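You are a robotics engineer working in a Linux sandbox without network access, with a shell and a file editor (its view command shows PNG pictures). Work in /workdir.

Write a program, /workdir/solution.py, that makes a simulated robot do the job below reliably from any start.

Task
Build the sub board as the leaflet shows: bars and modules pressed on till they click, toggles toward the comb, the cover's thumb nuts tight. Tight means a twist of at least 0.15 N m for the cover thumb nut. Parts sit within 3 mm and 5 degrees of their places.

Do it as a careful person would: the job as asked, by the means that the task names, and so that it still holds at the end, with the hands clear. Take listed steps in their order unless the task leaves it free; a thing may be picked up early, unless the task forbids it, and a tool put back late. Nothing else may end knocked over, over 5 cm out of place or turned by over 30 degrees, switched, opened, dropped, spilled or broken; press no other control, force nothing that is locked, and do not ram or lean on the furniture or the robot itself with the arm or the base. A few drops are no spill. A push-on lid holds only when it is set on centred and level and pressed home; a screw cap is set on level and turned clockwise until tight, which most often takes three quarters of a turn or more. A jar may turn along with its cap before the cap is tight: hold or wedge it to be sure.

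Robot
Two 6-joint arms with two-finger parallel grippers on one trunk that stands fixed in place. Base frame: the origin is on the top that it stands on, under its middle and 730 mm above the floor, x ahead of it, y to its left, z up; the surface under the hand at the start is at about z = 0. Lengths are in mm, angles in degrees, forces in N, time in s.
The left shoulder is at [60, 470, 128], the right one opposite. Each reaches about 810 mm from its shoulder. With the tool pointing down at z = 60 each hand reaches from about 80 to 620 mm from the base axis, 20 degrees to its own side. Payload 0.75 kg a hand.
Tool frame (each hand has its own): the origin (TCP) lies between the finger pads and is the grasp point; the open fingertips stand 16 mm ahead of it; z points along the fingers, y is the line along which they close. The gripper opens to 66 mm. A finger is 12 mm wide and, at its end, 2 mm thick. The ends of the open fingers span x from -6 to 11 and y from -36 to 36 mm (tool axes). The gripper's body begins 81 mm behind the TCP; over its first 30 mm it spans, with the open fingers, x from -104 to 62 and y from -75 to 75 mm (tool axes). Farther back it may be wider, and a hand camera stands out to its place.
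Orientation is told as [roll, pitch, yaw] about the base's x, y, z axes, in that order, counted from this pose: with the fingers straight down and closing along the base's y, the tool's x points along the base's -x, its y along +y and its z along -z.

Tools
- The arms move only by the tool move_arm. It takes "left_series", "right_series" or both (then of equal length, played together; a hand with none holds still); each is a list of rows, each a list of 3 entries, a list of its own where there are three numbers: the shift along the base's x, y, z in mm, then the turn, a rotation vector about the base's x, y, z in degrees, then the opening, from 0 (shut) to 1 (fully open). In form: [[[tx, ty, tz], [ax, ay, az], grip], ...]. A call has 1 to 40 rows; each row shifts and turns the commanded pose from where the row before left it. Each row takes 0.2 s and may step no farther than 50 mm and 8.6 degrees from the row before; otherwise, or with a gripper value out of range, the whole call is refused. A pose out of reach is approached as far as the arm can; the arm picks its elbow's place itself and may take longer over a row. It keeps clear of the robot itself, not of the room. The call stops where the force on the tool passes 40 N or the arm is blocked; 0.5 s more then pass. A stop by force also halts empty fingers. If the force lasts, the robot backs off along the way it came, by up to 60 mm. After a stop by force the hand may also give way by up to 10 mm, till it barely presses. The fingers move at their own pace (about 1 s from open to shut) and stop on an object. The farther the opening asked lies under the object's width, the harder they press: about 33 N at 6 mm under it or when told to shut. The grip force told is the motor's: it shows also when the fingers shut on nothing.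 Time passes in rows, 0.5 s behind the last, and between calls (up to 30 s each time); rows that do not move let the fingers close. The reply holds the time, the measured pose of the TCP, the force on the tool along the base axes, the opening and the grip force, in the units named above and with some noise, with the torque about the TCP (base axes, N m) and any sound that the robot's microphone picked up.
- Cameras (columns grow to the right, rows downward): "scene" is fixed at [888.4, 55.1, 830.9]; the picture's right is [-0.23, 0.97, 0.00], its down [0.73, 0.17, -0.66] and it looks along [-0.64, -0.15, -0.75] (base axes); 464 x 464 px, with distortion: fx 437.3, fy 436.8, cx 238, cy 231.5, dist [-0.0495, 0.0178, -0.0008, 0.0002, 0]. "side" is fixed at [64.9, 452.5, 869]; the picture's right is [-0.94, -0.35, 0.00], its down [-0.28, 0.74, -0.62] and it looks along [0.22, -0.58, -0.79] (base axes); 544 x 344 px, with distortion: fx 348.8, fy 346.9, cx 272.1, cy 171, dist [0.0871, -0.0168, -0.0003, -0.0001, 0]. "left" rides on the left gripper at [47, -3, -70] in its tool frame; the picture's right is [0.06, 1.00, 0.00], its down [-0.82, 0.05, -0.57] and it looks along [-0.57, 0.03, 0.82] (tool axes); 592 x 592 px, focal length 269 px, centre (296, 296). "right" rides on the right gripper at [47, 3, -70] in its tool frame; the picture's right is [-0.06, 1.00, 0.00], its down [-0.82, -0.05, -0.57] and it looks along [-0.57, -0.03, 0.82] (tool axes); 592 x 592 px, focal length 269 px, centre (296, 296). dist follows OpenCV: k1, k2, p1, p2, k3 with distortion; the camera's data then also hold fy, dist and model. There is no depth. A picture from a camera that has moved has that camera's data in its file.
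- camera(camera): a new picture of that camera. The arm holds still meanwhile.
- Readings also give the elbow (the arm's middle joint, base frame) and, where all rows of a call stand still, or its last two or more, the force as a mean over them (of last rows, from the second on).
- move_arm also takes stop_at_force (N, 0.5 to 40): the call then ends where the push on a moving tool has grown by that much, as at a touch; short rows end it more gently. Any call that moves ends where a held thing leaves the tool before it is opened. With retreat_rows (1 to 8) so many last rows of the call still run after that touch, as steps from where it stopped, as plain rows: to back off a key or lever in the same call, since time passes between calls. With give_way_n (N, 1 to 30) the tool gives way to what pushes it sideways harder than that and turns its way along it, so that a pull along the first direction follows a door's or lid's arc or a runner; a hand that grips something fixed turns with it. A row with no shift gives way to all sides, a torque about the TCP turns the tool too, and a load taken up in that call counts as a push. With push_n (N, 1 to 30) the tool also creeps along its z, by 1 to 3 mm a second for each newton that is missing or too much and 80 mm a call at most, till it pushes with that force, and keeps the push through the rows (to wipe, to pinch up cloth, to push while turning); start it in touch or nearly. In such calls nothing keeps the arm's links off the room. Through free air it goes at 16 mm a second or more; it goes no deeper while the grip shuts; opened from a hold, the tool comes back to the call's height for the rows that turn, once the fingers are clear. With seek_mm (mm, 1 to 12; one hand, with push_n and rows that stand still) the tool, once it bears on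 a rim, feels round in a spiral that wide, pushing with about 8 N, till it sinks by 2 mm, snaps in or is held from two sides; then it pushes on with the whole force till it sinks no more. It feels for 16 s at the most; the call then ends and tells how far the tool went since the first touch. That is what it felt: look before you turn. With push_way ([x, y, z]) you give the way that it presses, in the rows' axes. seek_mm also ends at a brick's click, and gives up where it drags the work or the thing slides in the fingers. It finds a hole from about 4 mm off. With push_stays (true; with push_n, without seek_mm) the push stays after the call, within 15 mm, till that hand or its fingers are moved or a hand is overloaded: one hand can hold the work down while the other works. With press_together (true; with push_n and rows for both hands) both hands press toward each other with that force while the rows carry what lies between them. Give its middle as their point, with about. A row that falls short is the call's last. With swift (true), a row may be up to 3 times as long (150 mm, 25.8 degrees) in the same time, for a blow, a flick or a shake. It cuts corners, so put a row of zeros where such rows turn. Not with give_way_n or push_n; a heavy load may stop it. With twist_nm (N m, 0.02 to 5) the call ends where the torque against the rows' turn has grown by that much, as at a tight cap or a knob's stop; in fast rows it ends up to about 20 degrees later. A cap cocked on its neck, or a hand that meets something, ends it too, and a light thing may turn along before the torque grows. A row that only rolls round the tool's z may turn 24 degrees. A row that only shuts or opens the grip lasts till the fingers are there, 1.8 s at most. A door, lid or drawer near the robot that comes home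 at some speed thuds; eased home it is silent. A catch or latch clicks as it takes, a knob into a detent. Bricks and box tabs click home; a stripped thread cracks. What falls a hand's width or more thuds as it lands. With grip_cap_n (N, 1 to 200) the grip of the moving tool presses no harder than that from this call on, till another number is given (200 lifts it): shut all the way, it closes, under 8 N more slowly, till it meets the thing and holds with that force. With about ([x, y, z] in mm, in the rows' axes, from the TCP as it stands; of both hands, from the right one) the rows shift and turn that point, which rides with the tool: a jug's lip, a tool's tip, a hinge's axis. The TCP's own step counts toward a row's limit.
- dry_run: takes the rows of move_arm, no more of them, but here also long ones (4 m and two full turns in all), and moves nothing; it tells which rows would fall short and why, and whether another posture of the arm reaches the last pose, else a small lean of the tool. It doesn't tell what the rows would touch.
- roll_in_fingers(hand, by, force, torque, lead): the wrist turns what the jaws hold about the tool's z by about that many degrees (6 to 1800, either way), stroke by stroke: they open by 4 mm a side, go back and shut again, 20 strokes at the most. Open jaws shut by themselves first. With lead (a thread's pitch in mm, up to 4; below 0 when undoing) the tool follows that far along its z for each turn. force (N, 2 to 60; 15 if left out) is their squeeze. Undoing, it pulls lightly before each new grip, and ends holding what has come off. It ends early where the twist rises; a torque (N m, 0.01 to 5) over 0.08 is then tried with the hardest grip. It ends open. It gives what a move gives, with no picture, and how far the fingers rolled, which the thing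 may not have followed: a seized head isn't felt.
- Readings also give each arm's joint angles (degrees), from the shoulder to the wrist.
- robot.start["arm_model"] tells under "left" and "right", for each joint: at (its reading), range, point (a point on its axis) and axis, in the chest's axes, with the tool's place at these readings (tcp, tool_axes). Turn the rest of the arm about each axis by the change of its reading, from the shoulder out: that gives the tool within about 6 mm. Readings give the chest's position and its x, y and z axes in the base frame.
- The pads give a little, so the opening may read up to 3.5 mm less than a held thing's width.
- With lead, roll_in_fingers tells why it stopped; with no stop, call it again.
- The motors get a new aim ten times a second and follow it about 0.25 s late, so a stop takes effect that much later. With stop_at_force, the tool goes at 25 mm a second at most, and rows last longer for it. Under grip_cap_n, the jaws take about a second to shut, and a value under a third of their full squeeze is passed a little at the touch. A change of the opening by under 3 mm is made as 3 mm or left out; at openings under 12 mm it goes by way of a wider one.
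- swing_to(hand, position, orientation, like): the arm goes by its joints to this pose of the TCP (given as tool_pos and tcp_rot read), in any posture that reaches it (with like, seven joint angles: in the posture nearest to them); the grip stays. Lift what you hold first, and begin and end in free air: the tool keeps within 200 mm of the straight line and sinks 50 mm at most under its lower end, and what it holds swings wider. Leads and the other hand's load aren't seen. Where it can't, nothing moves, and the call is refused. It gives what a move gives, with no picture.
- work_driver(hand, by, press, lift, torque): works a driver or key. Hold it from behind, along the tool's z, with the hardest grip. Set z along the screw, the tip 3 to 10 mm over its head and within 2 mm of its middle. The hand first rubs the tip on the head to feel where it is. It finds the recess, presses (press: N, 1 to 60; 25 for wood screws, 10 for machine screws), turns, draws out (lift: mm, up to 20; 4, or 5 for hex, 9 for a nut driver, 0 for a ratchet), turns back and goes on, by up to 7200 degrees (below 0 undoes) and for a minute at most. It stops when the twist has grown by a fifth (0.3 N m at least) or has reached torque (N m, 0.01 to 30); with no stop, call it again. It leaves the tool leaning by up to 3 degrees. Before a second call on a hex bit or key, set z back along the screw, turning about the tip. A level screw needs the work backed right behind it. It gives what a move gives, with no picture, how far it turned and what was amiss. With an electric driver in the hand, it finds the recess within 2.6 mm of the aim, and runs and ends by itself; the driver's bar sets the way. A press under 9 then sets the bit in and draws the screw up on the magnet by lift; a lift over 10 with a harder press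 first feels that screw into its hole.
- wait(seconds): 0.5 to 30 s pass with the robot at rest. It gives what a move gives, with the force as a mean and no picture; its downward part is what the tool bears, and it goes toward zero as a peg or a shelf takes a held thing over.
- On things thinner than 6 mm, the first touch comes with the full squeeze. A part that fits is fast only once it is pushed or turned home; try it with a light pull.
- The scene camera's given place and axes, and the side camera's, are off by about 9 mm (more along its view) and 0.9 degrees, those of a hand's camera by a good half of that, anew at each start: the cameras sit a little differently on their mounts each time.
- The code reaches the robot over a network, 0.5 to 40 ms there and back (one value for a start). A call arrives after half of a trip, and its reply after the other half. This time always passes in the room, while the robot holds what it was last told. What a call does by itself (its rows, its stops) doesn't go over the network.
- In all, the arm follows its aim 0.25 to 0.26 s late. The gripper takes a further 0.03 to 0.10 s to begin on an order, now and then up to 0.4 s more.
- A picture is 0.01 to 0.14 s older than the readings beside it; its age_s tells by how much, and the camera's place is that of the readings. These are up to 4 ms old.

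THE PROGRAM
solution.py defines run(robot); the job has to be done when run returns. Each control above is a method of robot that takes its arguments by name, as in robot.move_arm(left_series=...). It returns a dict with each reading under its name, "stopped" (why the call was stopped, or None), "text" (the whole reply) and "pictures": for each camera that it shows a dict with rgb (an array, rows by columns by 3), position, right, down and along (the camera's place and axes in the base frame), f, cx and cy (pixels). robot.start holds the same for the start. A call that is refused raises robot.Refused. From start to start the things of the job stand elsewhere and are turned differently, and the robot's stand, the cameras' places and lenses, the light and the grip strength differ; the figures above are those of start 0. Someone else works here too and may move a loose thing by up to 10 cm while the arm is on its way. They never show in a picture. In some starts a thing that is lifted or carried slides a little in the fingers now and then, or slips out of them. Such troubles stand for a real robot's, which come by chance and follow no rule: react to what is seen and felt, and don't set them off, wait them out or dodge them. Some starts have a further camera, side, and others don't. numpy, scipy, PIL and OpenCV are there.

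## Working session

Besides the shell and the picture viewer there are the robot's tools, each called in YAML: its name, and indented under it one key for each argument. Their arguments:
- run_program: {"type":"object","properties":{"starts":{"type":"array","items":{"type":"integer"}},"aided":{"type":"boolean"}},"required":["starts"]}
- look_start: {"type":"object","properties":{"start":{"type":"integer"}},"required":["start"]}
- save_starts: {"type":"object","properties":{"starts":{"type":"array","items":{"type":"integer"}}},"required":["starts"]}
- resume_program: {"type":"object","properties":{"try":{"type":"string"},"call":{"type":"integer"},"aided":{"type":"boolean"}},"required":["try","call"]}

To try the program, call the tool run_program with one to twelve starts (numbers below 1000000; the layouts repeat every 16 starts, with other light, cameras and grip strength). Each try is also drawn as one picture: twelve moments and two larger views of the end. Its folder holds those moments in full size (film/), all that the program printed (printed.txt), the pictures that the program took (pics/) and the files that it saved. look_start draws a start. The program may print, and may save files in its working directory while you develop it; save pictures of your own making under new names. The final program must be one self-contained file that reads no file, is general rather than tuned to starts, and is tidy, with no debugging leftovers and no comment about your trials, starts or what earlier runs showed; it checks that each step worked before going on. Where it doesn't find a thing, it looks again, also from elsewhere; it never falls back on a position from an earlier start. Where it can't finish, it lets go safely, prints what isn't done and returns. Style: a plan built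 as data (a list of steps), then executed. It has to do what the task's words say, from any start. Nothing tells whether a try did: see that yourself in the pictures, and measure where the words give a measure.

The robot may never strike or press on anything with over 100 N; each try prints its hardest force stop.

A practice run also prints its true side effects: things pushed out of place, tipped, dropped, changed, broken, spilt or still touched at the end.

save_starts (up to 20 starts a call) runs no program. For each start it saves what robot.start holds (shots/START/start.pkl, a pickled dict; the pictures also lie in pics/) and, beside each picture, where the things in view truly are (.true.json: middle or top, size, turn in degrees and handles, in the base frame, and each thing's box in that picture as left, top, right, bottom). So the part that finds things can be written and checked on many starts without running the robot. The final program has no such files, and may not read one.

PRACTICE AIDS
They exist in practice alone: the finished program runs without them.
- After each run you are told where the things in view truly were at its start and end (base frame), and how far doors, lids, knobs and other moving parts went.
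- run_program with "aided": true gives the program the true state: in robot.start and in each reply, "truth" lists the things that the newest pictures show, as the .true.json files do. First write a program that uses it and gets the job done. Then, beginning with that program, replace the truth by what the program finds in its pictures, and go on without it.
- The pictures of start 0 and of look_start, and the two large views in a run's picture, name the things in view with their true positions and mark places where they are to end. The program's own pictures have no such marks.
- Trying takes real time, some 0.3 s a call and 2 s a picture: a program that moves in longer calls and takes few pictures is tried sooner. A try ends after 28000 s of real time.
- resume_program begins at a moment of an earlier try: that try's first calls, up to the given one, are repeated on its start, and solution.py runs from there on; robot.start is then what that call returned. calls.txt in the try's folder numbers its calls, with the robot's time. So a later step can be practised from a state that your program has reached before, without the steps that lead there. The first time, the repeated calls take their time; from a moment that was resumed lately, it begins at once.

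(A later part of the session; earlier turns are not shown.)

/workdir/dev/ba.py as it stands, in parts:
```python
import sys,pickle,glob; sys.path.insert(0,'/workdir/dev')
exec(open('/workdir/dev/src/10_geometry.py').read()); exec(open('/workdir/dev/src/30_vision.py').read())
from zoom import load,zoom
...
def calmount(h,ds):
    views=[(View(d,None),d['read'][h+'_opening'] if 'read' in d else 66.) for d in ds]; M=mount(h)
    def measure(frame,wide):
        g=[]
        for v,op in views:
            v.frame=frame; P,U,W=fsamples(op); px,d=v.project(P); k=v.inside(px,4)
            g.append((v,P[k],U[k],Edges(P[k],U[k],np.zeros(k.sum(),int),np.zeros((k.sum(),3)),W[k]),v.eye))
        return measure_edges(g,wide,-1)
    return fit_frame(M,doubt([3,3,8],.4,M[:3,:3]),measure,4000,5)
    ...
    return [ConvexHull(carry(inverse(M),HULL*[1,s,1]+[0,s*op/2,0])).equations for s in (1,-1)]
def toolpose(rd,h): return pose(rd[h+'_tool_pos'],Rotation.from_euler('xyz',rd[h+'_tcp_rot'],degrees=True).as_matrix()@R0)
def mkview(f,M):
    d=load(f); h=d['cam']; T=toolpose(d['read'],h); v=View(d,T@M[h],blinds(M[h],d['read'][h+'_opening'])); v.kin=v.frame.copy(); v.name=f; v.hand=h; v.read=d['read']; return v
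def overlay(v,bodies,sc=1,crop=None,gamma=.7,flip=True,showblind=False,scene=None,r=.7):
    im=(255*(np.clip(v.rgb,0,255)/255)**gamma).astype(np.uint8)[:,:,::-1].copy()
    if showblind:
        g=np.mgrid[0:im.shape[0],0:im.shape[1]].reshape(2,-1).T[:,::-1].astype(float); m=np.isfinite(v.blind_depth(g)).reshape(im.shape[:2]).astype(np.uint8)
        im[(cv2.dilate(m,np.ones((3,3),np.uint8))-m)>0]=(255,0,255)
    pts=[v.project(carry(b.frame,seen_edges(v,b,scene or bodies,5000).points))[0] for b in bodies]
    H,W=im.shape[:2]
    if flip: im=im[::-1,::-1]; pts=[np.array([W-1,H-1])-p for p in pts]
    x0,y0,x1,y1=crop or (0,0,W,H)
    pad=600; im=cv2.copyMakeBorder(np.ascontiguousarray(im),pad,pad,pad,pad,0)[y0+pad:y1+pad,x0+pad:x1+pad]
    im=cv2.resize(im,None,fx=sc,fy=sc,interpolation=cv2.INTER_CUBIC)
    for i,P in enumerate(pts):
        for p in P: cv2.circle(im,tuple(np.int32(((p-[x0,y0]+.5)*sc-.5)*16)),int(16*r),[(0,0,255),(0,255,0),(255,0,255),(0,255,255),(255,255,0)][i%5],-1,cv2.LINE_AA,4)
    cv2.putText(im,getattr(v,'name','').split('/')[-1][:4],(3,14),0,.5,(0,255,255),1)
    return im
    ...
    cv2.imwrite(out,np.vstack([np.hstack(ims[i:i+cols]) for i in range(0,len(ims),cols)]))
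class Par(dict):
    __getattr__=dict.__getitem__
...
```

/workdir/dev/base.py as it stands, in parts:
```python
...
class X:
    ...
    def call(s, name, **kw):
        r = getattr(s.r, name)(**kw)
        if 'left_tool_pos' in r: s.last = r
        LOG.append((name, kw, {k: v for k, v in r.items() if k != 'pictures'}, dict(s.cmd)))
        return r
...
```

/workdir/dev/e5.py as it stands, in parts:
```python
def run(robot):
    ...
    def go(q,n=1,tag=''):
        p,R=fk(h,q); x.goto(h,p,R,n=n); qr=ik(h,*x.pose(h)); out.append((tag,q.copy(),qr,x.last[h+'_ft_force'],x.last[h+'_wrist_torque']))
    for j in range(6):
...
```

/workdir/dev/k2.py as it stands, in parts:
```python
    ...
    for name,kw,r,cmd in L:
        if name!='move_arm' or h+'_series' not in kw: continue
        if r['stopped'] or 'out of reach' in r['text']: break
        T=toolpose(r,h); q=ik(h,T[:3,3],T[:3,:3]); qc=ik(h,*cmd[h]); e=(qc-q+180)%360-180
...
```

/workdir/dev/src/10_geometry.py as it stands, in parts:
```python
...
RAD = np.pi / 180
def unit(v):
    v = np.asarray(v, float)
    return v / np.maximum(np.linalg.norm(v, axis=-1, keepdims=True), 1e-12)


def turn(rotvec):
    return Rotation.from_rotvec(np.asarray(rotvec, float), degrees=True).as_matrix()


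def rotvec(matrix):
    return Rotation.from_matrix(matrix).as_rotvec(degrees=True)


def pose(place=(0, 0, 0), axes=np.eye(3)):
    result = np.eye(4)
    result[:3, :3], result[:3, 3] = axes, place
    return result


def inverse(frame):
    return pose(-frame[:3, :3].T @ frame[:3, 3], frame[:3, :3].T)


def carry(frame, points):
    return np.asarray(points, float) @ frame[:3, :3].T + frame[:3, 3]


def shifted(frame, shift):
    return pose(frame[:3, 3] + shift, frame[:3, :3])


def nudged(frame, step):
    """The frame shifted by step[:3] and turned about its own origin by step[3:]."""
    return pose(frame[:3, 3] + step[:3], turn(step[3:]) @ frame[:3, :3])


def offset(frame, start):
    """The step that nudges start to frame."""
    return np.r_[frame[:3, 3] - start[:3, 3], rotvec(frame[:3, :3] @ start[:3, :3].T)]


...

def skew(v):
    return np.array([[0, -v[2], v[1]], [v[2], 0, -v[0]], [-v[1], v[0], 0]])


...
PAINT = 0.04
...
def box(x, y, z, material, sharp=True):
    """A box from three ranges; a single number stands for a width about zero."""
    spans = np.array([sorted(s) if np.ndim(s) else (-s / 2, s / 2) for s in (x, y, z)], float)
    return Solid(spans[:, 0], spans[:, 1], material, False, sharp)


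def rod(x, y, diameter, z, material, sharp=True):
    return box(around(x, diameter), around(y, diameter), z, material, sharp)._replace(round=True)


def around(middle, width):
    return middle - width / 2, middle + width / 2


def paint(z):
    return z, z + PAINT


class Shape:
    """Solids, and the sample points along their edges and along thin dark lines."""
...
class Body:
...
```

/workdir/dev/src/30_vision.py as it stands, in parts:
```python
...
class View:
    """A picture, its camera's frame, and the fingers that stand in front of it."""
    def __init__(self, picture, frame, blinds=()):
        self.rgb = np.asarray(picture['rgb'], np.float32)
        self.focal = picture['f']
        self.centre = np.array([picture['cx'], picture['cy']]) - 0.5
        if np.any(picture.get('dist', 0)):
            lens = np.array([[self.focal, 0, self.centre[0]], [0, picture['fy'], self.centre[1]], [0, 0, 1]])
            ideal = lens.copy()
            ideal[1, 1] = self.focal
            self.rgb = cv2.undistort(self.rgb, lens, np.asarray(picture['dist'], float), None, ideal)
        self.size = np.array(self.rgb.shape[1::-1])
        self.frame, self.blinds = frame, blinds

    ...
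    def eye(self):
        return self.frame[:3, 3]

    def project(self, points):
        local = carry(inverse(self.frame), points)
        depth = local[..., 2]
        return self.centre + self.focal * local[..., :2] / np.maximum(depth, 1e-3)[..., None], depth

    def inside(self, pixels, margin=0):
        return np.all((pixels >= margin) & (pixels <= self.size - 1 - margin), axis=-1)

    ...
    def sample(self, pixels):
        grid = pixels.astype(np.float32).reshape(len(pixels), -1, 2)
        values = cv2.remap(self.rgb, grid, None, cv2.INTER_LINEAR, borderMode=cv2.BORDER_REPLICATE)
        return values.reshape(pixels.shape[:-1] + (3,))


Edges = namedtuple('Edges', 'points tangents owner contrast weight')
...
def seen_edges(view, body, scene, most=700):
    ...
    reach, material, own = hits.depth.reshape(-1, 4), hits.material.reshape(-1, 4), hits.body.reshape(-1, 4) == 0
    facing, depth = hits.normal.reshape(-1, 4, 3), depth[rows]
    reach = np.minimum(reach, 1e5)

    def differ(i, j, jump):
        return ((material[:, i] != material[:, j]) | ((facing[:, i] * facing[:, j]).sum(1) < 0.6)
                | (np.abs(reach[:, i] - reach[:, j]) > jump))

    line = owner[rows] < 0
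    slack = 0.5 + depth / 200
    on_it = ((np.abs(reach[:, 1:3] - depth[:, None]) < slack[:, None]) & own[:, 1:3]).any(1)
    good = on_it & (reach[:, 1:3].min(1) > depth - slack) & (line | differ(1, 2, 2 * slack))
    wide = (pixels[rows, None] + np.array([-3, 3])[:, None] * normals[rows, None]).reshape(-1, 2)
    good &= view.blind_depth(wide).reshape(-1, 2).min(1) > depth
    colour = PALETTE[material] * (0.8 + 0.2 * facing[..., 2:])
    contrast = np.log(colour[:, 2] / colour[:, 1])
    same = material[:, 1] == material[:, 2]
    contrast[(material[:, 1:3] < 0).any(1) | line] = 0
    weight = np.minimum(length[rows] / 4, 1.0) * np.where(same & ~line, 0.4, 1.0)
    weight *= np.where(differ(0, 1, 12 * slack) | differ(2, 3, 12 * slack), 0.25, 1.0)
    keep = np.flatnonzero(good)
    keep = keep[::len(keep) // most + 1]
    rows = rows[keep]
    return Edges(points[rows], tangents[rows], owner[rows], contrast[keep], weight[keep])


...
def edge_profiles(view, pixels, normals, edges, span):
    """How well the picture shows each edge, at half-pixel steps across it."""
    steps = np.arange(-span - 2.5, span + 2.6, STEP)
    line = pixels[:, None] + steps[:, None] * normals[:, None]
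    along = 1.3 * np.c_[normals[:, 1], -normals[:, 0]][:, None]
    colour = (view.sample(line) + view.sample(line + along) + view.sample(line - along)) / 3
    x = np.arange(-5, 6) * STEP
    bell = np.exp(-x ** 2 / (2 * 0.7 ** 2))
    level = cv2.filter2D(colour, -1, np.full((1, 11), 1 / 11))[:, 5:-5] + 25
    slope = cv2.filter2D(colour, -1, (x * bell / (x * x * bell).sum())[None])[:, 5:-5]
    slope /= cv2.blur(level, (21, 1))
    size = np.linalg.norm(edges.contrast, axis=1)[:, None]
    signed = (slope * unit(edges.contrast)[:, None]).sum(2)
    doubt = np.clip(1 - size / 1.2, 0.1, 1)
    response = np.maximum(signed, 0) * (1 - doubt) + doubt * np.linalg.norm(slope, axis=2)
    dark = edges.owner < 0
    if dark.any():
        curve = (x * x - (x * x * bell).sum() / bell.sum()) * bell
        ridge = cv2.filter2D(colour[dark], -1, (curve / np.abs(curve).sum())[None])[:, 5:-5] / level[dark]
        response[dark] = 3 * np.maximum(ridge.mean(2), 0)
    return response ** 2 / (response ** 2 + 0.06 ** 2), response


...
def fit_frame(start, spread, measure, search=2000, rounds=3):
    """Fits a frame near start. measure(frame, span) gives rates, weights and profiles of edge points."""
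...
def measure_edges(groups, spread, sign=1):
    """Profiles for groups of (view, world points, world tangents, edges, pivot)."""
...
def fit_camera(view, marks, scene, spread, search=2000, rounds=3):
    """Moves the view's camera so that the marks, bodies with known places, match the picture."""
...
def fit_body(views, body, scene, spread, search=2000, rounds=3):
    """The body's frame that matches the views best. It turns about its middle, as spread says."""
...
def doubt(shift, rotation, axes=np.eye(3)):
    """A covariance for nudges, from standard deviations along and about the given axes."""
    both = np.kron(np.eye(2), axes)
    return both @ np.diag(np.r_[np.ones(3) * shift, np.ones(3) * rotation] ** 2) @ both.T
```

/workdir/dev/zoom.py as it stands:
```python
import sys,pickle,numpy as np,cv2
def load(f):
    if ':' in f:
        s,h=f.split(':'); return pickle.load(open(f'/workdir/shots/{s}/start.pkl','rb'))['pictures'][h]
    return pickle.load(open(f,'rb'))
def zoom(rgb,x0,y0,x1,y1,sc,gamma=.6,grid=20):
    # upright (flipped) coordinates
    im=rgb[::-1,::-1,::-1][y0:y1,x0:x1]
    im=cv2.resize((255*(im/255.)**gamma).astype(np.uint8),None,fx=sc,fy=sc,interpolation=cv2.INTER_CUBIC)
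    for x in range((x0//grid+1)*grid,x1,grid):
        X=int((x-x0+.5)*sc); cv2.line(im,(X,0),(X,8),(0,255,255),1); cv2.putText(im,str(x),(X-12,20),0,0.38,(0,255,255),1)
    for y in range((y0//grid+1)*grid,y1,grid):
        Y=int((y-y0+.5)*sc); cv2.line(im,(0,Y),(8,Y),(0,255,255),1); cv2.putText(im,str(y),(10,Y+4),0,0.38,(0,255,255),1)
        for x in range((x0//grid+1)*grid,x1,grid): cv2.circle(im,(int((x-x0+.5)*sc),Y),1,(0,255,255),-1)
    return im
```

View /workdir/v/a.png

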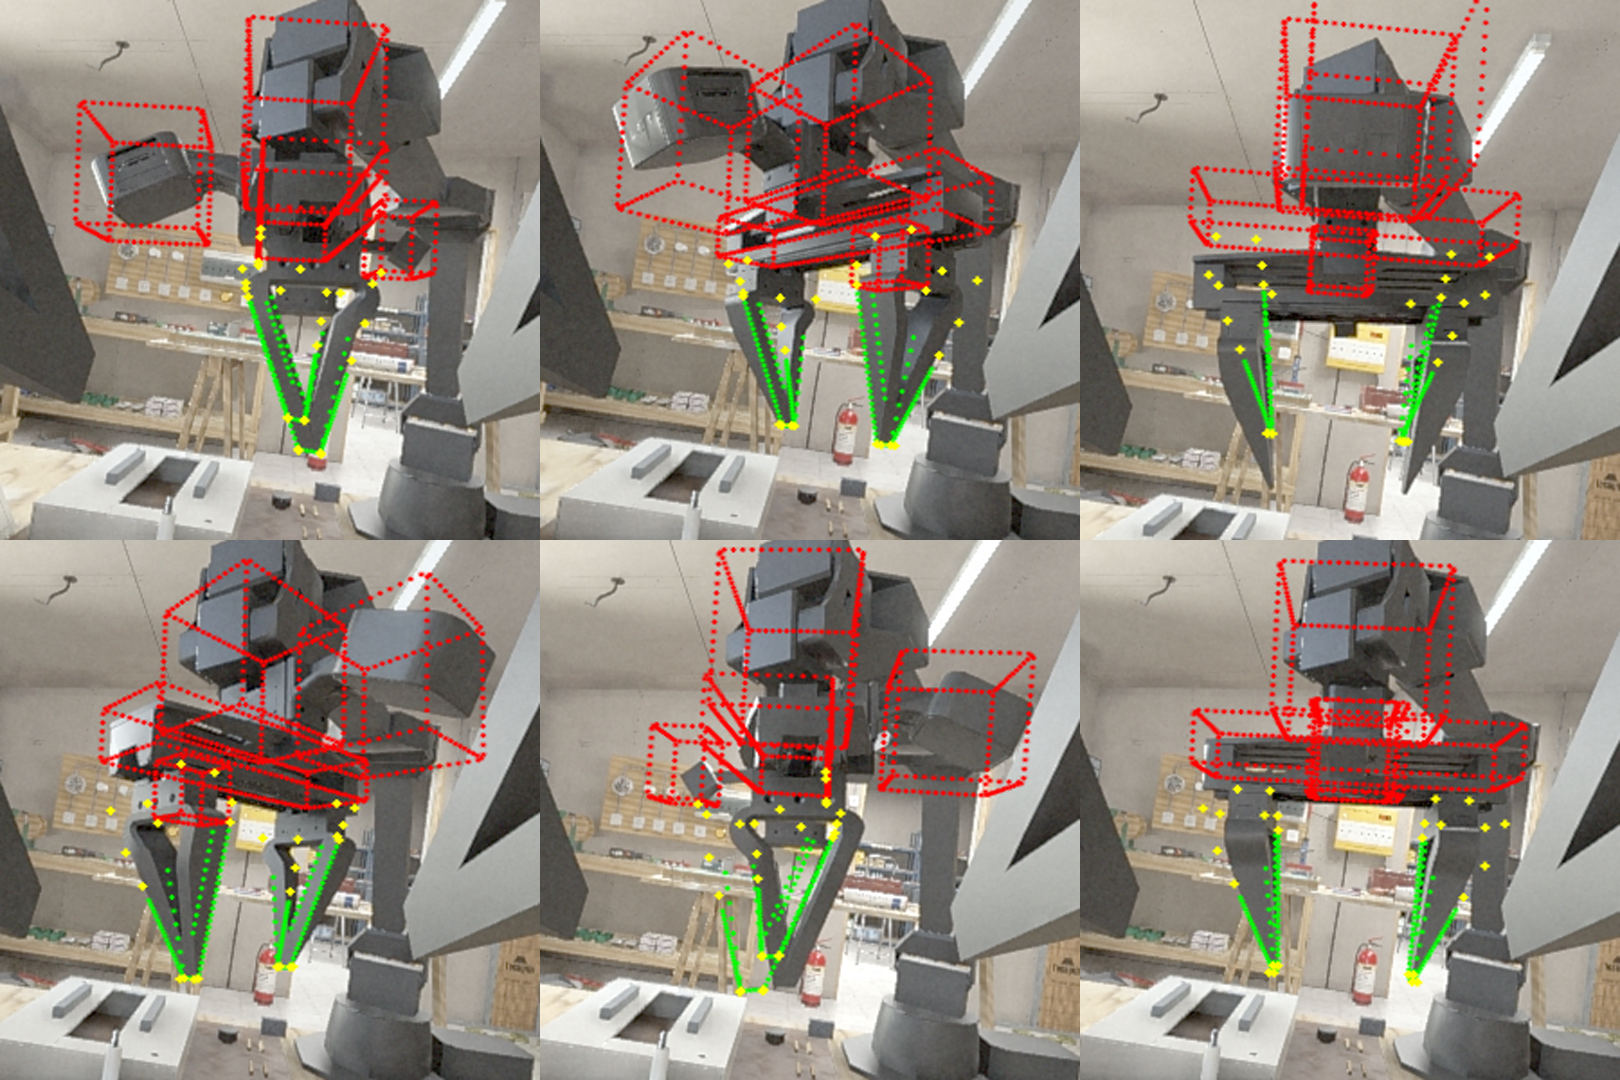

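```bash
cd /workdir/dev; cp src/10_geometry.py old_geometry.py; cp src/30_vision.py old_vision.py; sed -i "s#/workdir/dev/src/10_geometry.py#/workdir/dev/old_geometry.py#; s#/workdir/dev/src/30_vision.py#/workdir/dev/old_vision.py#" ba.py
python3 - <<'E'
s=open('src/10_geometry.py').read()
s=s.replace('''def pose(place=(0, 0, 0), axes=np.eye(3)):
    result = np.eye(4)
    result[:3, :3], result[:3, 3] = axes, place
    return result
''','''def pose(place=(0, 0, 0), axes=np.eye(3)):
    result = np.zeros(np.broadcast_shapes(np.shape(place)[:-1], np.shape(axes)[:-2]) + (4, 4))
    result[..., :3, :3], result[..., :3, 3], result[..., 3, 3] = axes, place, 1
    return result
''')
s=s.replace('''def carry(frame, points):
    return np.asarray(points, float) @ frame[:3, :3].T + frame[:3, 3]


def shifted(frame, shift):
    return pose(frame[:3, 3] + shift, frame[:3, :3])
''','''def carry(frame, points):
    return np.asarray(points, float) @ frame[:3, :3].T + frame[:3, 3]


def carry_all(frames, points):
    return points @ np.swapaxes(frames[:, :3, :3], 1, 2) + frames[:, None, :3, 3]


def shifted(frame, shift):
    return pose(frame[..., :3, 3] + shift, frame[..., :3, :3])
''')
s=s.replace('''def skew(v):
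    return np.array([[0, -v[2], v[1]], [v[2], 0, -v[0]], [-v[1], v[0], 0]])
''','''def line(start, end, count=12):
    """Frames on the straight way from start to end."""
    steps = np.linspace(0, 1, count)[:, None] * offset(end, start)
    return pose(start[:3, 3] + steps[:, :3], turn(steps[:, 3:]) @ start[:3, :3])


def wrapped(degrees):
    return (degrees + 180) % 360 - 180
''')
s=s.replace("    line = owner","    stroke = owner")
open('src/10_geometry.py','w').write(s)
s=open('src/30_vision.py').read()
s=s.replace("    line = owner[rows] < 0","    stroke = owner[rows] < 0").replace("(line | differ","(stroke | differ").replace(".any(1) | line]",".any(1) | stroke]").replace("same & ~line","same & ~stroke")
s=s.replace("    line = pixels[:, None]","    spots = pixels[:, None]").replace("(view.sample(line) + view.sample(line + along) + view.sample(line - along))","(view.sample(spots) + view.sample(spots + along) + view.sample(spots - along))")
s=s.replace("    doubt = np.clip(1 - size / 1.2, 0.1, 1)\n    response = np.maximum(signed, 0) * (1 - doubt) + doubt * np.linalg.norm(slope, axis=2)","    vague = np.clip(1 - size / 1.2, 0.1, 1)\n    response = np.maximum(signed, 0) * (1 - vague) + vague * np.linalg.norm(slope, axis=2)")
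open('src/30_vision.py','w').write(s)
E
cat > src/20_shapes.py <<'E'
# ----------------------------------------------------------------------------------------------
# The kit. Its frame has the table at z = 0, x away from the robot and y to the left.
# ----------------------------------------------------------------------------------------------
BOARD_X, BOARD_Y, BOARD_TOP = (186, 509.5), (-513, 330.3), 15
CASE_X, CASE_Y = 288, -93
FLOOR, WALL_TOP, RAIL_TOP, POST_TOP, STUD_TOP = 18.9, 46.7, 26.2, 86.2, 97.5
SLOT = 18
MODULE_FOOT = 21
STUDS = [(CASE_X - 66, CASE_Y + 100), (CASE_X + 66, CASE_Y - 100)]
MODULE_NESTS = [(408, 197, 2), (408, 112, 2), (263, 152, 1), (263, 87, 1), (263, 277, 1), (408, 272, 1),
                (263, 215, 1), (448, 37, 1)]


def outward(middle, side, start, width):
    return middle + side * start, middle + side * (start + width)


def case_solids():
    x, y = CASE_X, CASE_Y
    near, far = outward(x, -1, 87.2, 2.8), outward(x, 1, 87.2, 2.8)
    solids = [box(around(x, 180), around(y, 234.7), (BOARD_TOP, FLOOR), 'case'),
              box(near, around(y, 234.7), (BOARD_TOP, WALL_TOP), 'case'),
              box(far, around(y, 234.7), (BOARD_TOP, 26.2), 'case'),
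              box(around(x, 35), around(y, 181), (FLOOR, RAIL_TOP), 'steel')]
    for side, colour in ((1, 'green'), (-1, 'blue')):
        solids += [box(far, outward(y, side, 15, 25), (BOARD_TOP, WALL_TOP), 'case'),
                   box(far, outward(y, side, 70, 47.35), (BOARD_TOP, WALL_TOP), 'case'),
                   box(around(x, 180), outward(y, side, 114.55, 2.8), (BOARD_TOP, WALL_TOP), 'case'),
                   box(around(x, 39.4), outward(y, side, 90.5, 8), (FLOOR, 40.1), 'grey'),
                   box(around(x + 60, 9), around(y + side * 43, 50), paint(FLOOR), colour),
                   box(around(x, 60), outward(y, side, 117.8, 8.5), (BOARD_TOP, 26.4), 'strip')]
        solids += [box(outward(x, side, 90.3, 8.5), around(y + 93 * k, 30), (BOARD_TOP, 26.4), 'strip')
                   for k in (-1, 0, 1)]
        for end in (1, -1):
            solids.append(box(around(x + 60, 19), outward(y + side * 43, end, 35.65, 1.9), (FLOOR, 23.5), 'case'))
            solids += [box(outward(x + 60, k, 7.6, 1.9), outward(y + side * 43, end, 20.1, 16), (FLOOR, 23.5),
                           'case') for k in (1, -1)]
    for stud in STUDS:
        solids += [rod(*stud, 12, (FLOOR, POST_TOP), 'white'), rod(*stud, 4.6, (POST_TOP, STUD_TOP), 'steel')]
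    return solids


def board_solids():
    solids = [box(BOARD_X, BOARD_Y, (0, BOARD_TOP), 'board'),
              box((408, 444), around(-113, 7), (BOARD_TOP, 26.2), 'strip', sharp=False)]
    for side in (1, -1):
        solids += [box(around(x, 60), outward(y, side, 9 * poles + 0.2, 4.2), (BOARD_TOP, 22.4), 'strip')
                   for x, y, poles in MODULE_NESTS]
        solids += [box(outward(223, side, 6.4, 3.6), around(-363 + 70 * k, 28), (BOARD_TOP, 20.6), 'strip')
                   for k in (-1, 0, 1)]
        solids.append(box(around(436, 16), around(-113 + side * 36, 7), (BOARD_TOP, 26.2), 'strip'))
    return solids


RAIL_LINES = [[(CASE_X + x, CASE_Y + k * SLOT, RAIL_TOP) for x in (-16.5, 16.5)] for k in range(-4, 5)]
CASE = Body('case', Shape(case_solids(), 3, RAIL_LINES), pose())
BOARD = Body('board', Shape(board_solids(), 4), pose())
LEAFLET = Body('leaflet', Shape([box((0, 3), (-294, 117), (0, 363), 'paper')], 8),
               pose((526.6, 0, 0), turn(27.5 * Y)))
TABLE = Shape([box((-40, 722), (-597, 597), (-20, 0), 'wood', sharp=False)], 50)
STAND = Shape([rod(0, 0, 104, (0, 900), 'grey', sharp=False)]
              + [rod(60, y, size, (0, top), 'black', sharp=False)
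                 for y in (470, -470) for size, top in ((220, 22), (140, 190))], 50)

# ----------------------------------------------------------------------------------------------
# The parts. Each has its origin under its middle and stands as it does in the finished board.
# rests: which of its directions may point down, and the cost of setting it down so (None: never).
# pinches: where and along what the fingers may close on it. twins: the turns that leave it alike.
# ----------------------------------------------------------------------------------------------
Kind = namedtuple('Kind', 'shape rests pinches twins')
Pinch = namedtuple('Pinch', 'point axis width cost')
ONE_WAY, TWO_WAYS, ANY_WAY = ([pose(axes=turn(a * Z)) for a in range(0, 360, step)] for step in (360, 180, 30))


def module(poles, colour=None, holes=()):
    width, shoulder = SLOT * poles - 0.5, 49.3 if colour else 39.3
    solids = [box(82, width, (5.3, shoulder), 'case'), box(44.8, width, (shoulder, 71.3), 'case')]
    solids += [box(outward(0, side, 17.7, 23.3), width, (0, shoulder), 'case') for side in (1, -1)]
    if colour:
        solids += [box(40.6, width - 2.5, paint(71.3), colour),
                   box((-15.6, -8.1), width - 5.7, (71.3, 79), colour),
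                   box((-8, 0.8), width - 6.2, paint(71.3 + PAINT), 'black')]
        solids += [rod(x, SLOT * (k - (poles - 1) / 2), 6.3, paint(shoulder), 'grey')
                   for x in (-27, 27) for k in range(poles)]
        solids += [box((-37, -32), around(y, 8.8), paint(shoulder), 'black') for y in holes]
    pinches = [Pinch((0, -1.0 * (poles == 1), 62), X, 45, 0), Pinch((0, 0, 58), Y, width, 3)]
    pinches += [Pinch((x, 0, 26), Y, width, 4) for x in (-26, 26)]
    rests = [(-Z, 0), (Y, 0), (-Y, 0), (X, None), (-X, None)]
    return Kind(Shape(solids, 2.5), rests, pinches, ONE_WAY if colour else TWO_WAYS)


def bar(colour):
    solids = [box(13.6, 69.4, (0, 19.8), colour), box(6.6, 63.6, (19.8, 25.6), 'brass')]
    pinches = [Pinch((0, 0, 13), X, 14, 0)] + [Pinch((x, 0, 13), Z, 26, 0) for x in (-2, 2)]
    return Kind(Shape(solids, 2), [(-Z, 0), (X, 0), (Y, 3), (Z, None)], pinches, TWO_WAYS)


def entry():
    solids = [box(outward(0, side, 2.3, 3), 35.7, (0, 22.6), 'grey') for side in (1, -1)]
    solids.append(box(4.6, 29.1, (3, 22.6), 'grey'))
    pinches = [Pinch((0, 0, 15), X, 11, 0), Pinch((0, 0, 11.5), X, 11, 1)]
    pinches += [Pinch((x, 0, 11.5), Y, 36, 1) for x in (-2.8, 2.8)]
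    return Kind(Shape(solids, 1.5), [(-Z, 0), (X, 0), (Z, None), (Y, None)], pinches, TWO_WAYS)


def comb():
    solids = [box(6, 103.8, (9.8, 22.8), 'grey'), box((-22, -3), 20, (9.8, 22.8), 'grey')]
    solids += [box(2.6, around(SLOT * (k - 2.5), 6.6), (0, 9.8), 'copper') for k in range(6)]
    rests = [(unit((-0.43, 0, -0.9)), 0), (X, 0), (Z, 0), (unit((-0.9, 0, -0.43)), None)]
    return Kind(Shape(solids, 2), rests, [Pinch((-13, 0, 17), Y, 20, 0)], ONE_WAY)


def cover():
    top, solids = (39.5, 42.4), []
    for side in (1, -1):
        solids += [box(outward(0, side, 87, 3), 235, (0, top[1]), 'white'),
                   box(180, outward(0, side, 114.5, 3), (0, top[1]), 'white'),
                   box(outward(0, side, 23.2, 66.8), 235, top, 'white'),
                   box(180, outward(0, side, 91.3, 26.2), top, 'white'),
                   box(around(side * 46, 10), 99, (top[1], 54.6), 'steel'),
                   rod(side * 66, -side * 100, 6.8, paint(top[1]), 'black')]
    return Kind(Shape(solids, 4), [(-Z, 0)], [Pinch((x, 0, 49.5), X, 10, 0) for x in (-46, 46)], TWO_WAYS)


def nut():
    solids = [rod(0, 0, 25, (4, 16.4), 'black'), rod(0, 0, 15.8, (0, 4), 'black')]
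    pinches = [Pinch((0, 0, 10.5), X, 25, 0), Pinch((0, 0, 8.5), X, 25, 0.5)]
    return Kind(Shape(solids, 1.5), [(-Z, 0), (Y, 2), (Z, None)], pinches, ANY_WAY)


class Part(Body):
    """A loose part. frame is None while its place is unknown."""

    def __init__(self, name, kind, nest=None):
        super().__init__(name, kind.shape)
        self.kind, self.seated = kind, False
        self.nest = None if nest is None else pose(nest)


# ----------------------------------------------------------------------------------------------
# The gripper, in its tool frame. A finger's y counts from its inner face.
# ----------------------------------------------------------------------------------------------
FULL_OPENING = 66.0
TIP, PAD_X, PAD_DEPTH = 16.0, 2.5, 5.0
FINGER_CORNERS = np.array([(-1.58, -0.16, 15.36), (8.19, 0.29, 16.64), (-26.99, 6.97, -53.9), (16.41, 20.33, -25.94),
                           (1.46, 2.0, -2.68), (-17.8, 7.39, -55.95), (18.53, 6.26, -39.66)])
FINGER_LINES = [(0, 2, 0.03, 0.95, 24, 1.0), (0, 1, 0.2, 0.8, 4, 1.0), (1, 3, 0.04, 0.85, 20, 1.0),
                (4, 5, 0.05, 0.9, 12, 0.4), (1, 6, 0.1, 0.9, 8, 0.15)]
FINGER_HULL = np.vstack([FINGER_CORNERS[:4], FINGER_CORNERS[:2] + 2.5 * Y,
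                         [(19, 28, -41), (-29, 8, -62), (-22, 12, -75), (-22, 30, -75), (-7, 32, -60),
                          (27, 6, -58), (23, 32, -60)]])
HAND = Shape([box(48, 150, (-105, -78), 'black'), box((-104, -30), 50, (-135, -81), 'black'),
              box((24, 62), 36, (-100, -66), 'black'), box(60, 76, (-190, -105), 'black')], 14)


def both_fingers(points, opening):
    return np.vstack([points * (1, side, 1) + (0, side * opening / 2, 0) for side in (1, -1)])


def finger_skin():
    """Points on the edges of a finger: close ones near its tip, and wider ones further up."""
    corners = FINGER_HULL
    pairs = [(0, 1), (0, 2), (1, 11), (4, 9), (5, 3), (3, 6), (4, 3), (6, 12), (9, 12), (2, 11)]
    points = np.vstack([np.linspace(corners[a], corners[b], int(np.linalg.norm(corners[a] - corners[b]) / 2.5) + 1)
                        for a, b in pairs])
    return points[points[:, 2] > -8], points[points[:, 2] <= -8][::3]


FINGER_END, FINGER_SHANK = finger_skin()
E
cat > src/40_arm.py <<'E'
# ----------------------------------------------------------------------------------------------
# An arm: its kinematics, what its camera has taught about them, and its moves
# ----------------------------------------------------------------------------------------------
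UPPER_ARM, CRANK, FOREARM, WRIST_TO_TOOL = 305.94, 11.31, 300.0, 199.7
JOINT_LOW, JOINT_HIGH = np.array([-150, -95, 10, -150, 8, -172]), np.array([150, 68, 174, 150, 123, 172])
FINGERS_DOWN = np.diag([-1.0, 1.0, -1.0])
SETTLED = np.array([1, 1, 0.6, 0.6, 0.6, 0.6])


def hinge(axis, degrees):
    cos, sin = np.cos(degrees * RAD), np.sin(degrees * RAD)
    i, j = (axis + 1) % 3, (axis + 2) % 3
    axes = np.zeros(np.shape(degrees) + (3, 3))
    axes[..., axis, axis], axes[..., i, i], axes[..., j, j], axes[..., j, i], axes[..., i, j] = 1, cos, cos, sin, -sin
    return axes


def linkage(shoulder, joints):
    """The tool's frame, the elbow, the wrist, and the axes of the six joints."""
    q = np.moveaxis(joints, -1, 0)
    turret = hinge(2, q[0])
    elbow = shoulder + UPPER_ARM * (turret @ hinge(1, q[1] + CRANK))[..., 2]
    fore = turret @ hinge(1, q[1] + q[2]) @ hinge(2, q[3])
    wrist = elbow + FOREARM * fore[..., 2]
    hand = fore @ hinge(1, q[4]) @ hinge(2, q[5])
    axes = [turret[..., 2], turret[..., 1], turret[..., 1], fore[..., 2], fore[..., 1], hand[..., 2]]
    return pose(wrist + WRIST_TO_TOOL * hand[..., 2], hand), elbow, wrist, axes


def solve_joints(shoulder, frames):
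    """The joints, elbow up, that put the tool at these frames or as near as the arm stretches."""
    axes = frames[..., :3, :3]
    wrist = frames[..., :3, 3] - WRIST_TO_TOOL * axes[..., 2] - shoulder
    out = np.hypot(wrist[..., 0], wrist[..., 1])
    cos = (out ** 2 + wrist[..., 2] ** 2 - UPPER_ARM ** 2 - FOREARM ** 2) / (2 * UPPER_ARM * FOREARM)
    bend = np.arccos(np.clip(cos, -1, 1))
    lean = np.arctan2(out, wrist[..., 2]) - np.arctan2(FOREARM * np.sin(bend), UPPER_ARM + FOREARM * np.cos(bend))
    turret = np.arctan2(wrist[..., 1], wrist[..., 0])
    rest = np.swapaxes(hinge(2, turret / RAD) @ hinge(1, (lean + bend) / RAD), -1, -2) @ axes
    return np.stack([turret, lean - CRANK * RAD, bend + CRANK * RAD, np.arctan2(rest[..., 1, 2], rest[..., 0, 2]),
                     np.arccos(np.clip(rest[..., 2, 2], -1, 1)), np.arctan2(rest[..., 2, 1], -rest[..., 2, 0])],
                    axis=-1) / RAD


def joint_room(joints):
    """Degrees between the joints and their nearest limit; a stretched elbow counts as one."""
    room = np.minimum(joints - JOINT_LOW, JOINT_HIGH - joints).min(-1)
    return np.minimum(room, joints[..., 2] - 33)


def gravity_load(shoulder, joints):
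    """The torque of the arm's own weight on each joint, in N m."""
    tool, elbow, wrist, axes = linkage(shoulder, joints)
    weights = [(1, 7.8, shoulder + 0.75 * (elbow - shoulder)), (2, 7.3, elbow + 0.62 * (wrist - elbow)),
               (5, 9.5, carry(tool, (-7, 0, -102)))]
    return np.array([sum(weight * np.cross(Z, place - pivot) @ axis for last, weight, place in weights if j <= last)
                     for j, (pivot, axis) in enumerate(zip([shoulder, shoulder, elbow] + [wrist] * 3, axes))]) / 1000


class Calibration:
    """A Kalman filter for where the tool truly is in the kit's frame, given the joint readings."""
    OFFSET, SAG, BASE, TOOL, LOCAL = (slice(6 * i, 6 * i + 6) for i in range(5))
    LOCAL_DOUBT = np.array([0.8, 0.8, 1.0, 0.25, 0.25, 0.2])
    USUAL_LOAD = np.array([0, 6, 4, 0, 0, 0])

    def __init__(self, shoulder, base):
        self.shoulder, self.base = shoulder, base
        self.state = np.zeros(30)
        self.spread = np.diag(np.r_[1, 0.7, 0.7, 2.5, 2.5, 1.5, 0, 0.1, 0.3, 1, 1, 0, 7, 7, 5, 0.3, 0.3, 0.6,
                                    1, 1, 2, 0.3, 0.3, 0.5, self.LOCAL_DOUBT] ** 2)

    def base_frame(self, state=None):
        return nudged(self.base, (self.state if state is None else state)[self.BASE])

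    def tool(self, joints, state=None):
        state = self.state if state is None else state
        load = gravity_load(self.shoulder, joints) - self.USUAL_LOAD
        read = linkage(self.shoulder, joints + state[self.OFFSET] + state[self.SAG] * load)[0]
        return nudged(self.base_frame(state) @ read @ nudged(pose(), state[self.TOOL]), state[self.LOCAL])

    def rough_joints(self, frames):
        read = inverse(self.base_frame()) @ frames @ inverse(nudged(pose(), self.state[self.TOOL]))
        return solve_joints(self.shoulder, read) - self.state[self.OFFSET]

    def rough_linkage(self, joints):
        tool, elbow, wrist, _ = linkage(self.shoulder, joints + self.state[self.OFFSET])
        base = self.base_frame()
        return base @ tool @ nudged(pose(), self.state[self.TOOL]), carry(base, elbow), carry(base, wrist)

    def joints(self, frame):
        joints = wanted = self.rough_joints(frame)
        for _ in range(3):
            joints = joints + wrapped(wanted - self.rough_joints(self.tool(joints)))
        return joints

    def travelled(self, degrees):
        keep = np.ones(30)
        keep[self.LOCAL] = np.exp(-np.linalg.norm(degrees) / 60)
        self.state *= keep
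        self.spread *= np.outer(keep, keep)
        self.spread[self.LOCAL, self.LOCAL] += np.diag((1 - keep[self.LOCAL] ** 2) * self.LOCAL_DOUBT ** 2)

    def loosen(self, shift):
        """Allows for a board that has slid on the table."""
        self.spread[self.BASE, self.BASE] += doubt((shift, shift, 0), (0, 0, shift / 8))

    def predict(self, joints, mount):
        """The camera's frame, how it follows the state, and its doubt."""
        camera = self.tool(joints) @ mount
        rates = np.array([offset(self.tool(joints, self.state + 0.01 * e) @ mount, camera) for e in np.eye(30)]).T
        rates *= 100
        return camera, rates, rates @ self.spread @ rates.T + doubt(0.25, 0.08)

    def correct(self, rates, before, step, after):
        gain = self.spread @ rates.T @ np.linalg.inv(before)
        self.state += gain @ step
        self.spread += gain @ (after - before) @ gain.T


class Lag:
    """Learns by how much each joint trails its command: a bias, sag under load, and friction."""

    def __init__(self):
        self.state = np.array([[0, 0, 0.06], [0.2, -0.17, 0.7], [0, -0.1, 0.4], [0, -0.3, 0.17], [0, -0.3, 0.23],
                               [0, 0, 0.12]])
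        self.spread = np.array([np.diag([0.5, 0.3 if j > 2 else 0.05, 0.1 + 0.3 * self.state[j, 2]]) ** 2
                                for j in range(6)])

    def expect(self, load, way):
        return (self.state * np.c_[np.ones(6), load, way]).sum(1)

    def learn(self, load, way, lag, moved, noise):
        terms = np.c_[np.ones(6), load, way]
        for j in np.flatnonzero(moved):
            gain = self.spread[j] @ terms[j] / (terms[j] @ self.spread[j] @ terms[j] + noise ** 2)
            self.state[j] += gain * (lag[j] - self.state[j] @ terms[j])
            self.spread[j] -= np.outer(gain, terms[j] @ self.spread[j])

    def forget(self, degrees):
        self.spread[:, 0, 0] += degrees ** 2


def eased(frames, step):
    """The frames of rows that follow a path with a gentle start and end, at most step mm apart."""
    shifts = np.linalg.norm(np.diff(frames[:, :3, 3], axis=0), axis=1)
    turns = np.linalg.norm(rotvec(frames[1:, :3, :3] @ np.swapaxes(frames[:-1, :3, :3], 1, 2)), axis=1)
    way = np.r_[0, np.cumsum(np.maximum(shifts / step, turns / min(7.5, step / 3)) + 1e-9)]
    count = 1
    while True:
        pace = np.minimum(0.4 * np.minimum(np.arange(1, count + 1), np.arange(count, 0, -1)), 1)
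        if pace.sum() >= way[-1]:
            break
        count += 1
    places = np.interp(np.cumsum(pace) / pace.sum() * way[-1], way, np.arange(len(way)))
    index = np.minimum(places.astype(int), len(frames) - 2)
    return [nudged(frames[i], (p - i) * offset(frames[i + 1], frames[i])) for i, p in zip(index, places)]


class Arm:
    def __init__(self, robot, side, base):
        self.robot, self.side = robot, side
        self.shoulder = np.array([60, 470 if side == 'left' else -470, 127.9])
        self.calibration, self.lag = Calibration(self.shoulder, base), Lag()
        self.mount = nominal_mount(side)
        self.grip, self.way, self.parked = 1.0, np.zeros(6), False
        self.held, self.in_hand = None, None
        self.read(robot.start)
        self.assume_command()

    def read(self, reply):
        side = self.side
        axes = Rotation.from_euler('xyz', reply[side + '_tcp_rot'], degrees=True).as_matrix() @ FINGERS_DOWN
        self.reply, self.reading = reply, pose(reply[side + '_tool_pos'], axes)
        self.joints = solve_joints(self.shoulder, self.reading)
        self.opening, self.force = reply[side + '_opening'], np.array(reply[side + '_ft_force'])

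    def assume_command(self):
        """Takes up the command anew after the robot has changed it by itself."""
        lag = self.lag.expect(gravity_load(self.shoulder, self.joints), self.way)
        self.command = linkage(self.shoulder, self.joints + lag)[0]
        self.lag.forget(0.5)

    def tool(self):
        return self.calibration.tool(self.joints)

    def call(self, control, **arguments):
        before = self.joints
        self.read(getattr(self.robot, control)(**arguments))
        self.calibration.travelled(self.joints - before)
        self.parked = False
        return self.reply

    def play(self, frames, **options):
        """Commands these frames, one a row. Tells whether the arm got through them."""
        for first in range(0, len(frames), 40):
            rows = []
            for frame in frames[first:first + 40]:
                step = offset(frame, self.command)
                rows.append([step[:3].tolist(), step[3:].tolist(), self.grip])
                self.command = frame
            reply = self.call('move_arm', **{self.side + '_series': rows}, **options)
            if reply['stopped'] or 'out of reach' in reply['text']:
                self.assume_command()
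                return False
        return True

    def follow(self, legs, step=40, **options):
        """Moves along legs, each an array of joint angles, and allows for the joints' lag."""
        frames, before, command = [], self.joints, self.command
        for leg in legs:
            last = leg[-1] - leg[-min(len(leg), 5)]
            self.way = np.where(np.abs(last) > 0.04, np.sign(last), self.way)
            lead = self.lag.expect(gravity_load(self.shoulder, leg[-1]), self.way)
            old_lead = wrapped(solve_joints(self.shoulder, command) - leg[0])
            share = np.minimum(np.linspace(0, 3, len(leg)), 1)[:, None]
            path = linkage(self.shoulder, leg + old_lead + share * (lead - old_lead))[0]
            frames += eased(path, step)
            command = path[-1]
        if not self.play(frames, **options):
            return False
        far = np.abs(self.joints - before).max()
        self.lag.forget(min(0.2, 0.02 + far / 100))
        self.lag.learn(gravity_load(self.shoulder, self.joints), self.way,
                       wrapped(solve_joints(self.shoulder, self.command) - self.joints),
                       np.abs(last) > 0.04, 0.15 if step < 20 else 0.3)
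        return True

    def straight(self, start, goal):
        """The joint angles of a straight way from the joint angles start to the tool frame goal."""
        end = self.calibration.joints(goal)
        path = solve_joints(self.shoulder, line(*linkage(self.shoulder, np.array([start, end]))[0], 16))
        return np.unwrap(np.vstack([start, path[1:]]), period=360, axis=0)

    def move(self, goal, step=12, **options):
        return self.follow([self.straight(self.joints, goal)], step, **options)

    def settle(self, goal, tolerance, tries, point=(0, 0, TIP)):
        """Moves until the point of the tool is within tolerance of where it lies at goal."""
        for _ in range(tries):
            miss = offset(goal @ pose(point), self.tool() @ pose(point))
            if np.abs(miss * SETTLED).max() < tolerance:
                return True
            self.move(goal, 10)
        return False

    def set_opening(self, width, **options):
        self.grip = float(np.clip(width / FULL_OPENING, 0, 1))
        parked = self.parked
        self.play([self.command], **options)
        self.parked = parked

    def picture(self):
        """A new view, placed by the kinematics alone."""
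        return self.view_of(self.robot.camera(camera=self.side)['pictures'][self.side])

    def view_of(self, picture):
        fingers = np.split(carry(inverse(self.mount), both_fingers(FINGER_HULL, self.opening)), 2)
        return View(picture, self.tool() @ self.mount, [ConvexHull(finger).equations for finger in fingers])

    def locate(self, view, marks, scene):
        """Corrects the view's place, and the calibration, by the marks. Gives the fit."""
        camera, rates, spread = self.calibration.predict(self.joints, self.mount)
        rough = np.trace(spread[:3, :3]) > 25
        view.frame = camera
        fit = fit_camera(view, marks, scene, spread, 8000 if rough else 600, 5 if rough else 2)
        if fit.score > (0.5 if rough else 0.4) and fit.support > (150 if rough else 25):
            self.calibration.correct(rates, spread, offset(view.frame, camera), fit.spread)
            view.located = True
        else:
            view.frame = camera
        return fit

    def find_mount(self, views):
        """Finds how the camera sits on the gripper, from the fingers in views of known opening."""
        def measure(frame, wide):
            groups = []
            for view, opening in views:
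                view.frame = frame
                groups.append(finger_edges(view, opening))
            return measure_edges(groups, wide, -1)

        start = nominal_mount(self.side)
        self.mount, fit = fit_frame(start, doubt((3, 3, 7), 0.45, start[:3, :3]), measure, 8000, 5)
        return fit.score


def nominal_mount(side):
    sign = 1 if side == 'right' else -1
    along = unit((-0.572, -0.035 * sign, 0.82))
    down = unit(np.cross(along, (-0.06 * sign, 1, 0)))
    return pose((47.4, 3 * sign, -70), np.c_[np.cross(down, along), down, along])


def finger_edges(view, opening):
    points, ahead, weight = [], [], []
    for first, second, start, end, count, worth in FINGER_LINES:
        a, b = FINGER_CORNERS[first], FINGER_CORNERS[second]
        points.append(a + np.linspace(start, end, count)[:, None] * (b - a))
        ahead.append(points[-1] + unit(b - a))
        weight += [worth] * count
    points, ahead = both_fingers(np.vstack(points), opening), both_fingers(np.vstack(ahead), opening)
    seen = view.inside(view.project(points)[0], 4)
    edges = Edges(points[seen], (ahead - points)[seen], np.zeros(seen.sum(), int), np.zeros((seen.sum(), 3)),
                  np.tile(weight, 2)[seen])
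    return view, edges.points, edges.tangents, edges, view.eye
E
sed -i 's/        self.frame, self.blinds = frame, blinds/        self.frame, self.blinds, self.located = frame, blinds, False/' src/30_vision.py
cat > lib.py <<'E'
import sys,glob,pickle,os,time
for _f in sorted(glob.glob('/workdir/dev/src/*.py')): exec(compile(open(_f).read(),_f,'exec'))
np.set_printoptions(precision=2,suppress=True,linewidth=220)
_s=open('/workdir/dev/ba.py').read(); exec(_s[_s.index('def overlay'):_s.index('class Par')])
def start(n): return pickle.load(open(f'/workdir/shots/{n}/start.pkl','rb'))
E
cat > t1.py <<'E'
from lib import *
# board shift and leaflet place from the scene picture
mods=[Body(str(i),module(p,'blue').shape,pose((x,y,15))) for i,(x,y,p) in enumerate(MODULE_NESTS)]
for n in range(16):
    d=start(n)['pictures']['scene']; F=pose(d['position'],np.c_[d['right'],d['down'],d['along']]); v=View(d,F); t=time.time()
    B=[CASE,BOARD]+mods
    best=None
    for dy in (-50,0,50):
        v.frame=shifted(F,(0,dy,0)); fit=fit_camera(v,B,B,doubt((12,18,10),1),3000,4)
        if best is None or fit.score>best[0]: best=(fit.score,v.frame,dy)
    v.frame=best[1]; base=v.frame@inverse(F)
    L,lf=fit_body([v],LEAFLET,[LEAFLET],doubt((15,40,.5),(.1,1,3)),3000,4)
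    print(n,'%.2f'%best[0],best[2],'shift at case',carry(base,(288,-93,30))-(288,-93,30),rotvec(base[:3,:3]),'leaflet %.2f'%lf.score,offset(L,LEAFLET.frame),list(start(n)['pictures']),start(n)['left_tool_pos'],start(n)['right_tool_pos'])
E
time python3 t1.py
```

```text
0 0.57 -50 shift at case [ 8.21 10.31 -1.35] [1.23 0.1  0.62] leaflet 0.65 [-5.6  71.21  1.44 -0.    0.95 -0.01] ['scene', 'right', 'left', 'side'] [287.6, 23.7, 226.9] [348.9, -402.3, 253.3]
1 0.56 0 shift at case [-3.96 -1.52  6.97] [0.2  0.1  0.03] leaflet 0.62 [-6.37 28.74 -0.71  0.   -0.48 -0.1 ] ['scene', 'right', 'left', 'side'] [287.7, 16.4, 227.2] [280.6, -214.6, 305.5]
2 0.60 50 shift at case [-5.46 35.85 -2.22] [-0.94  0.1   0.65] leaflet 0.65 [-20.05   2.29   1.49  -0.     0.99  -0.08] ['scene', 'right', 'left', 'side'] [287.6, 20.6, 227.4] [320.4, -343.3, 334.7]
3 0.58 50 shift at case [-1.34  2.72  8.9 ] [ 0.42  0.1  -0.29] leaflet 0.60 [-6.3  29.    0.08  0.    0.05 -0.07] ['scene', 'right', 'left', 'side'] [288.1, 15.1, 226.9] [380.8, -311.1, 262.4]
4 0.60 0 shift at case [-11.03   1.45  14.63] [-0.07  0.38 -0.28] leaflet 0.40 [ 7.71  5.28  0.28  0.    0.19 -0.28] ['scene', 'right', 'left', 'side'] [288.2, 16.5, 226.9] [306.2, -283.9, 290.0]
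5 0.61 0 shift at case [  2.49   0.32 -26.13] [ 0.14 -0.81 -0.51] leaflet 0.66 [-5.55 11.84  0.46 -0.    0.31 -0.07] ['scene', 'right', 'left', 'side'] [348.4, 51.0, 227.0] [287.7, -205.9, 314.6]
6 0.60 0 shift at case [-10.63  -0.66  10.19] [-0.08  0.98  0.44] leaflet 0.68 [-5.83 -4.24 -0.43  0.   -0.3   0.06] ['scene', 'right', 'left', 'side'] [287.6, 20.6, 226.8] [297.4, -191.1, 287.6]
7 0.59 0 shift at case [-1.87 -9.02 -0.87] [-0.47 -0.34  0.89] leaflet 0.77 [-5.64 -8.95  1.14  0.    0.75 -0.01] ['scene', 'right', 'left', 'side'] [286.4, 29.5, 256.0] [288.8, -204.5, 278.2]
8 0.69 50 shift at case [  8.59  18.51 -11.86] [ 0.31 -0.88 -0.65] leaflet 0.72 [ -5.18 -49.41   2.32   0.     1.52  -0.04] ['scene', 'right', 'left', 'side'] [346.3, 60.9, 227.2] [325.0, -263.9, 285.0]
9 0.59 50 shift at case [19.44 13.98  2.03] [ 0.48 -0.73  0.02] leaflet 0.50 [-19.93 -29.39  -1.66   0.01  -1.14   0.09] ['scene', 'right', 'left', 'side'] [286.6, 31.6, 259.5] [434.6, -336.6, 228.3]
10 0.53 -50 shift at case [  0.94 -63.01  19.32] [-0.81  0.5   0.12] leaflet 0.77 [-0.89 14.74  3.42  0.    2.2   1.07] ['scene', 'right', 'left', 'side'] [338.9, 96.4, 227.5] [281.3, -213.5, 287.7]
11 0.59 0 shift at case [ -2.28 -56.41  -1.63] [-0.44  0.    0.93] leaflet 0.71 [-5.81 -0.35  0.83 -0.    0.55  0.01] ['scene', 'right', 'left', 'side'] [332.5, 117.9, 227.8] [312.1, -164.4, 228.7]
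12 0.64 0 shift at case [ 6.61  2.28 17.21] [0.41 0.68 0.64] leaflet 0.66 [-5.97  6.85  0.05  0.    0.03 -0.05] ['scene', 'right', 'left', 'side'] [287.6, 12.1, 227.3] [392.1, -312.7, 251.3]
13 0.63 -50 shift at case [  6.55 -43.92  -1.5 ] [ 0.22 -0.18 -0.55] leaflet 0.63 [ 1.13 -6.76  0.49  0.    0.33 -0.01] ['scene', 'right', 'left', 'side'] [344.3, 75.0, 227.0] [308.5, -170.0, 264.0]
14 0.72 0 shift at case [-27.87  -2.74  -9.28] [ 0.48  0.76 -1.02] leaflet 0.55 [-0.53 -1.69 -0.12 -0.01 -0.08 -0.34] ['scene', 'right', 'left', 'side'] [395.7, 470.4, 250.8] [386.5, -394.0, 256.9]
15 0.59 50 shift at case [4.12 7.42 1.65] [-0.85  0.15 -1.23] leaflet 0.67 [-5.62 53.    0.81 -0.    0.54 -0.07] ['scene', 'right', 'left', 'side'] [287.9, 16.0, 227.3] [317.7, -272.0, 229.6]
real	0m33.858s
user	0m43.419s
sys	0m1.424s
```

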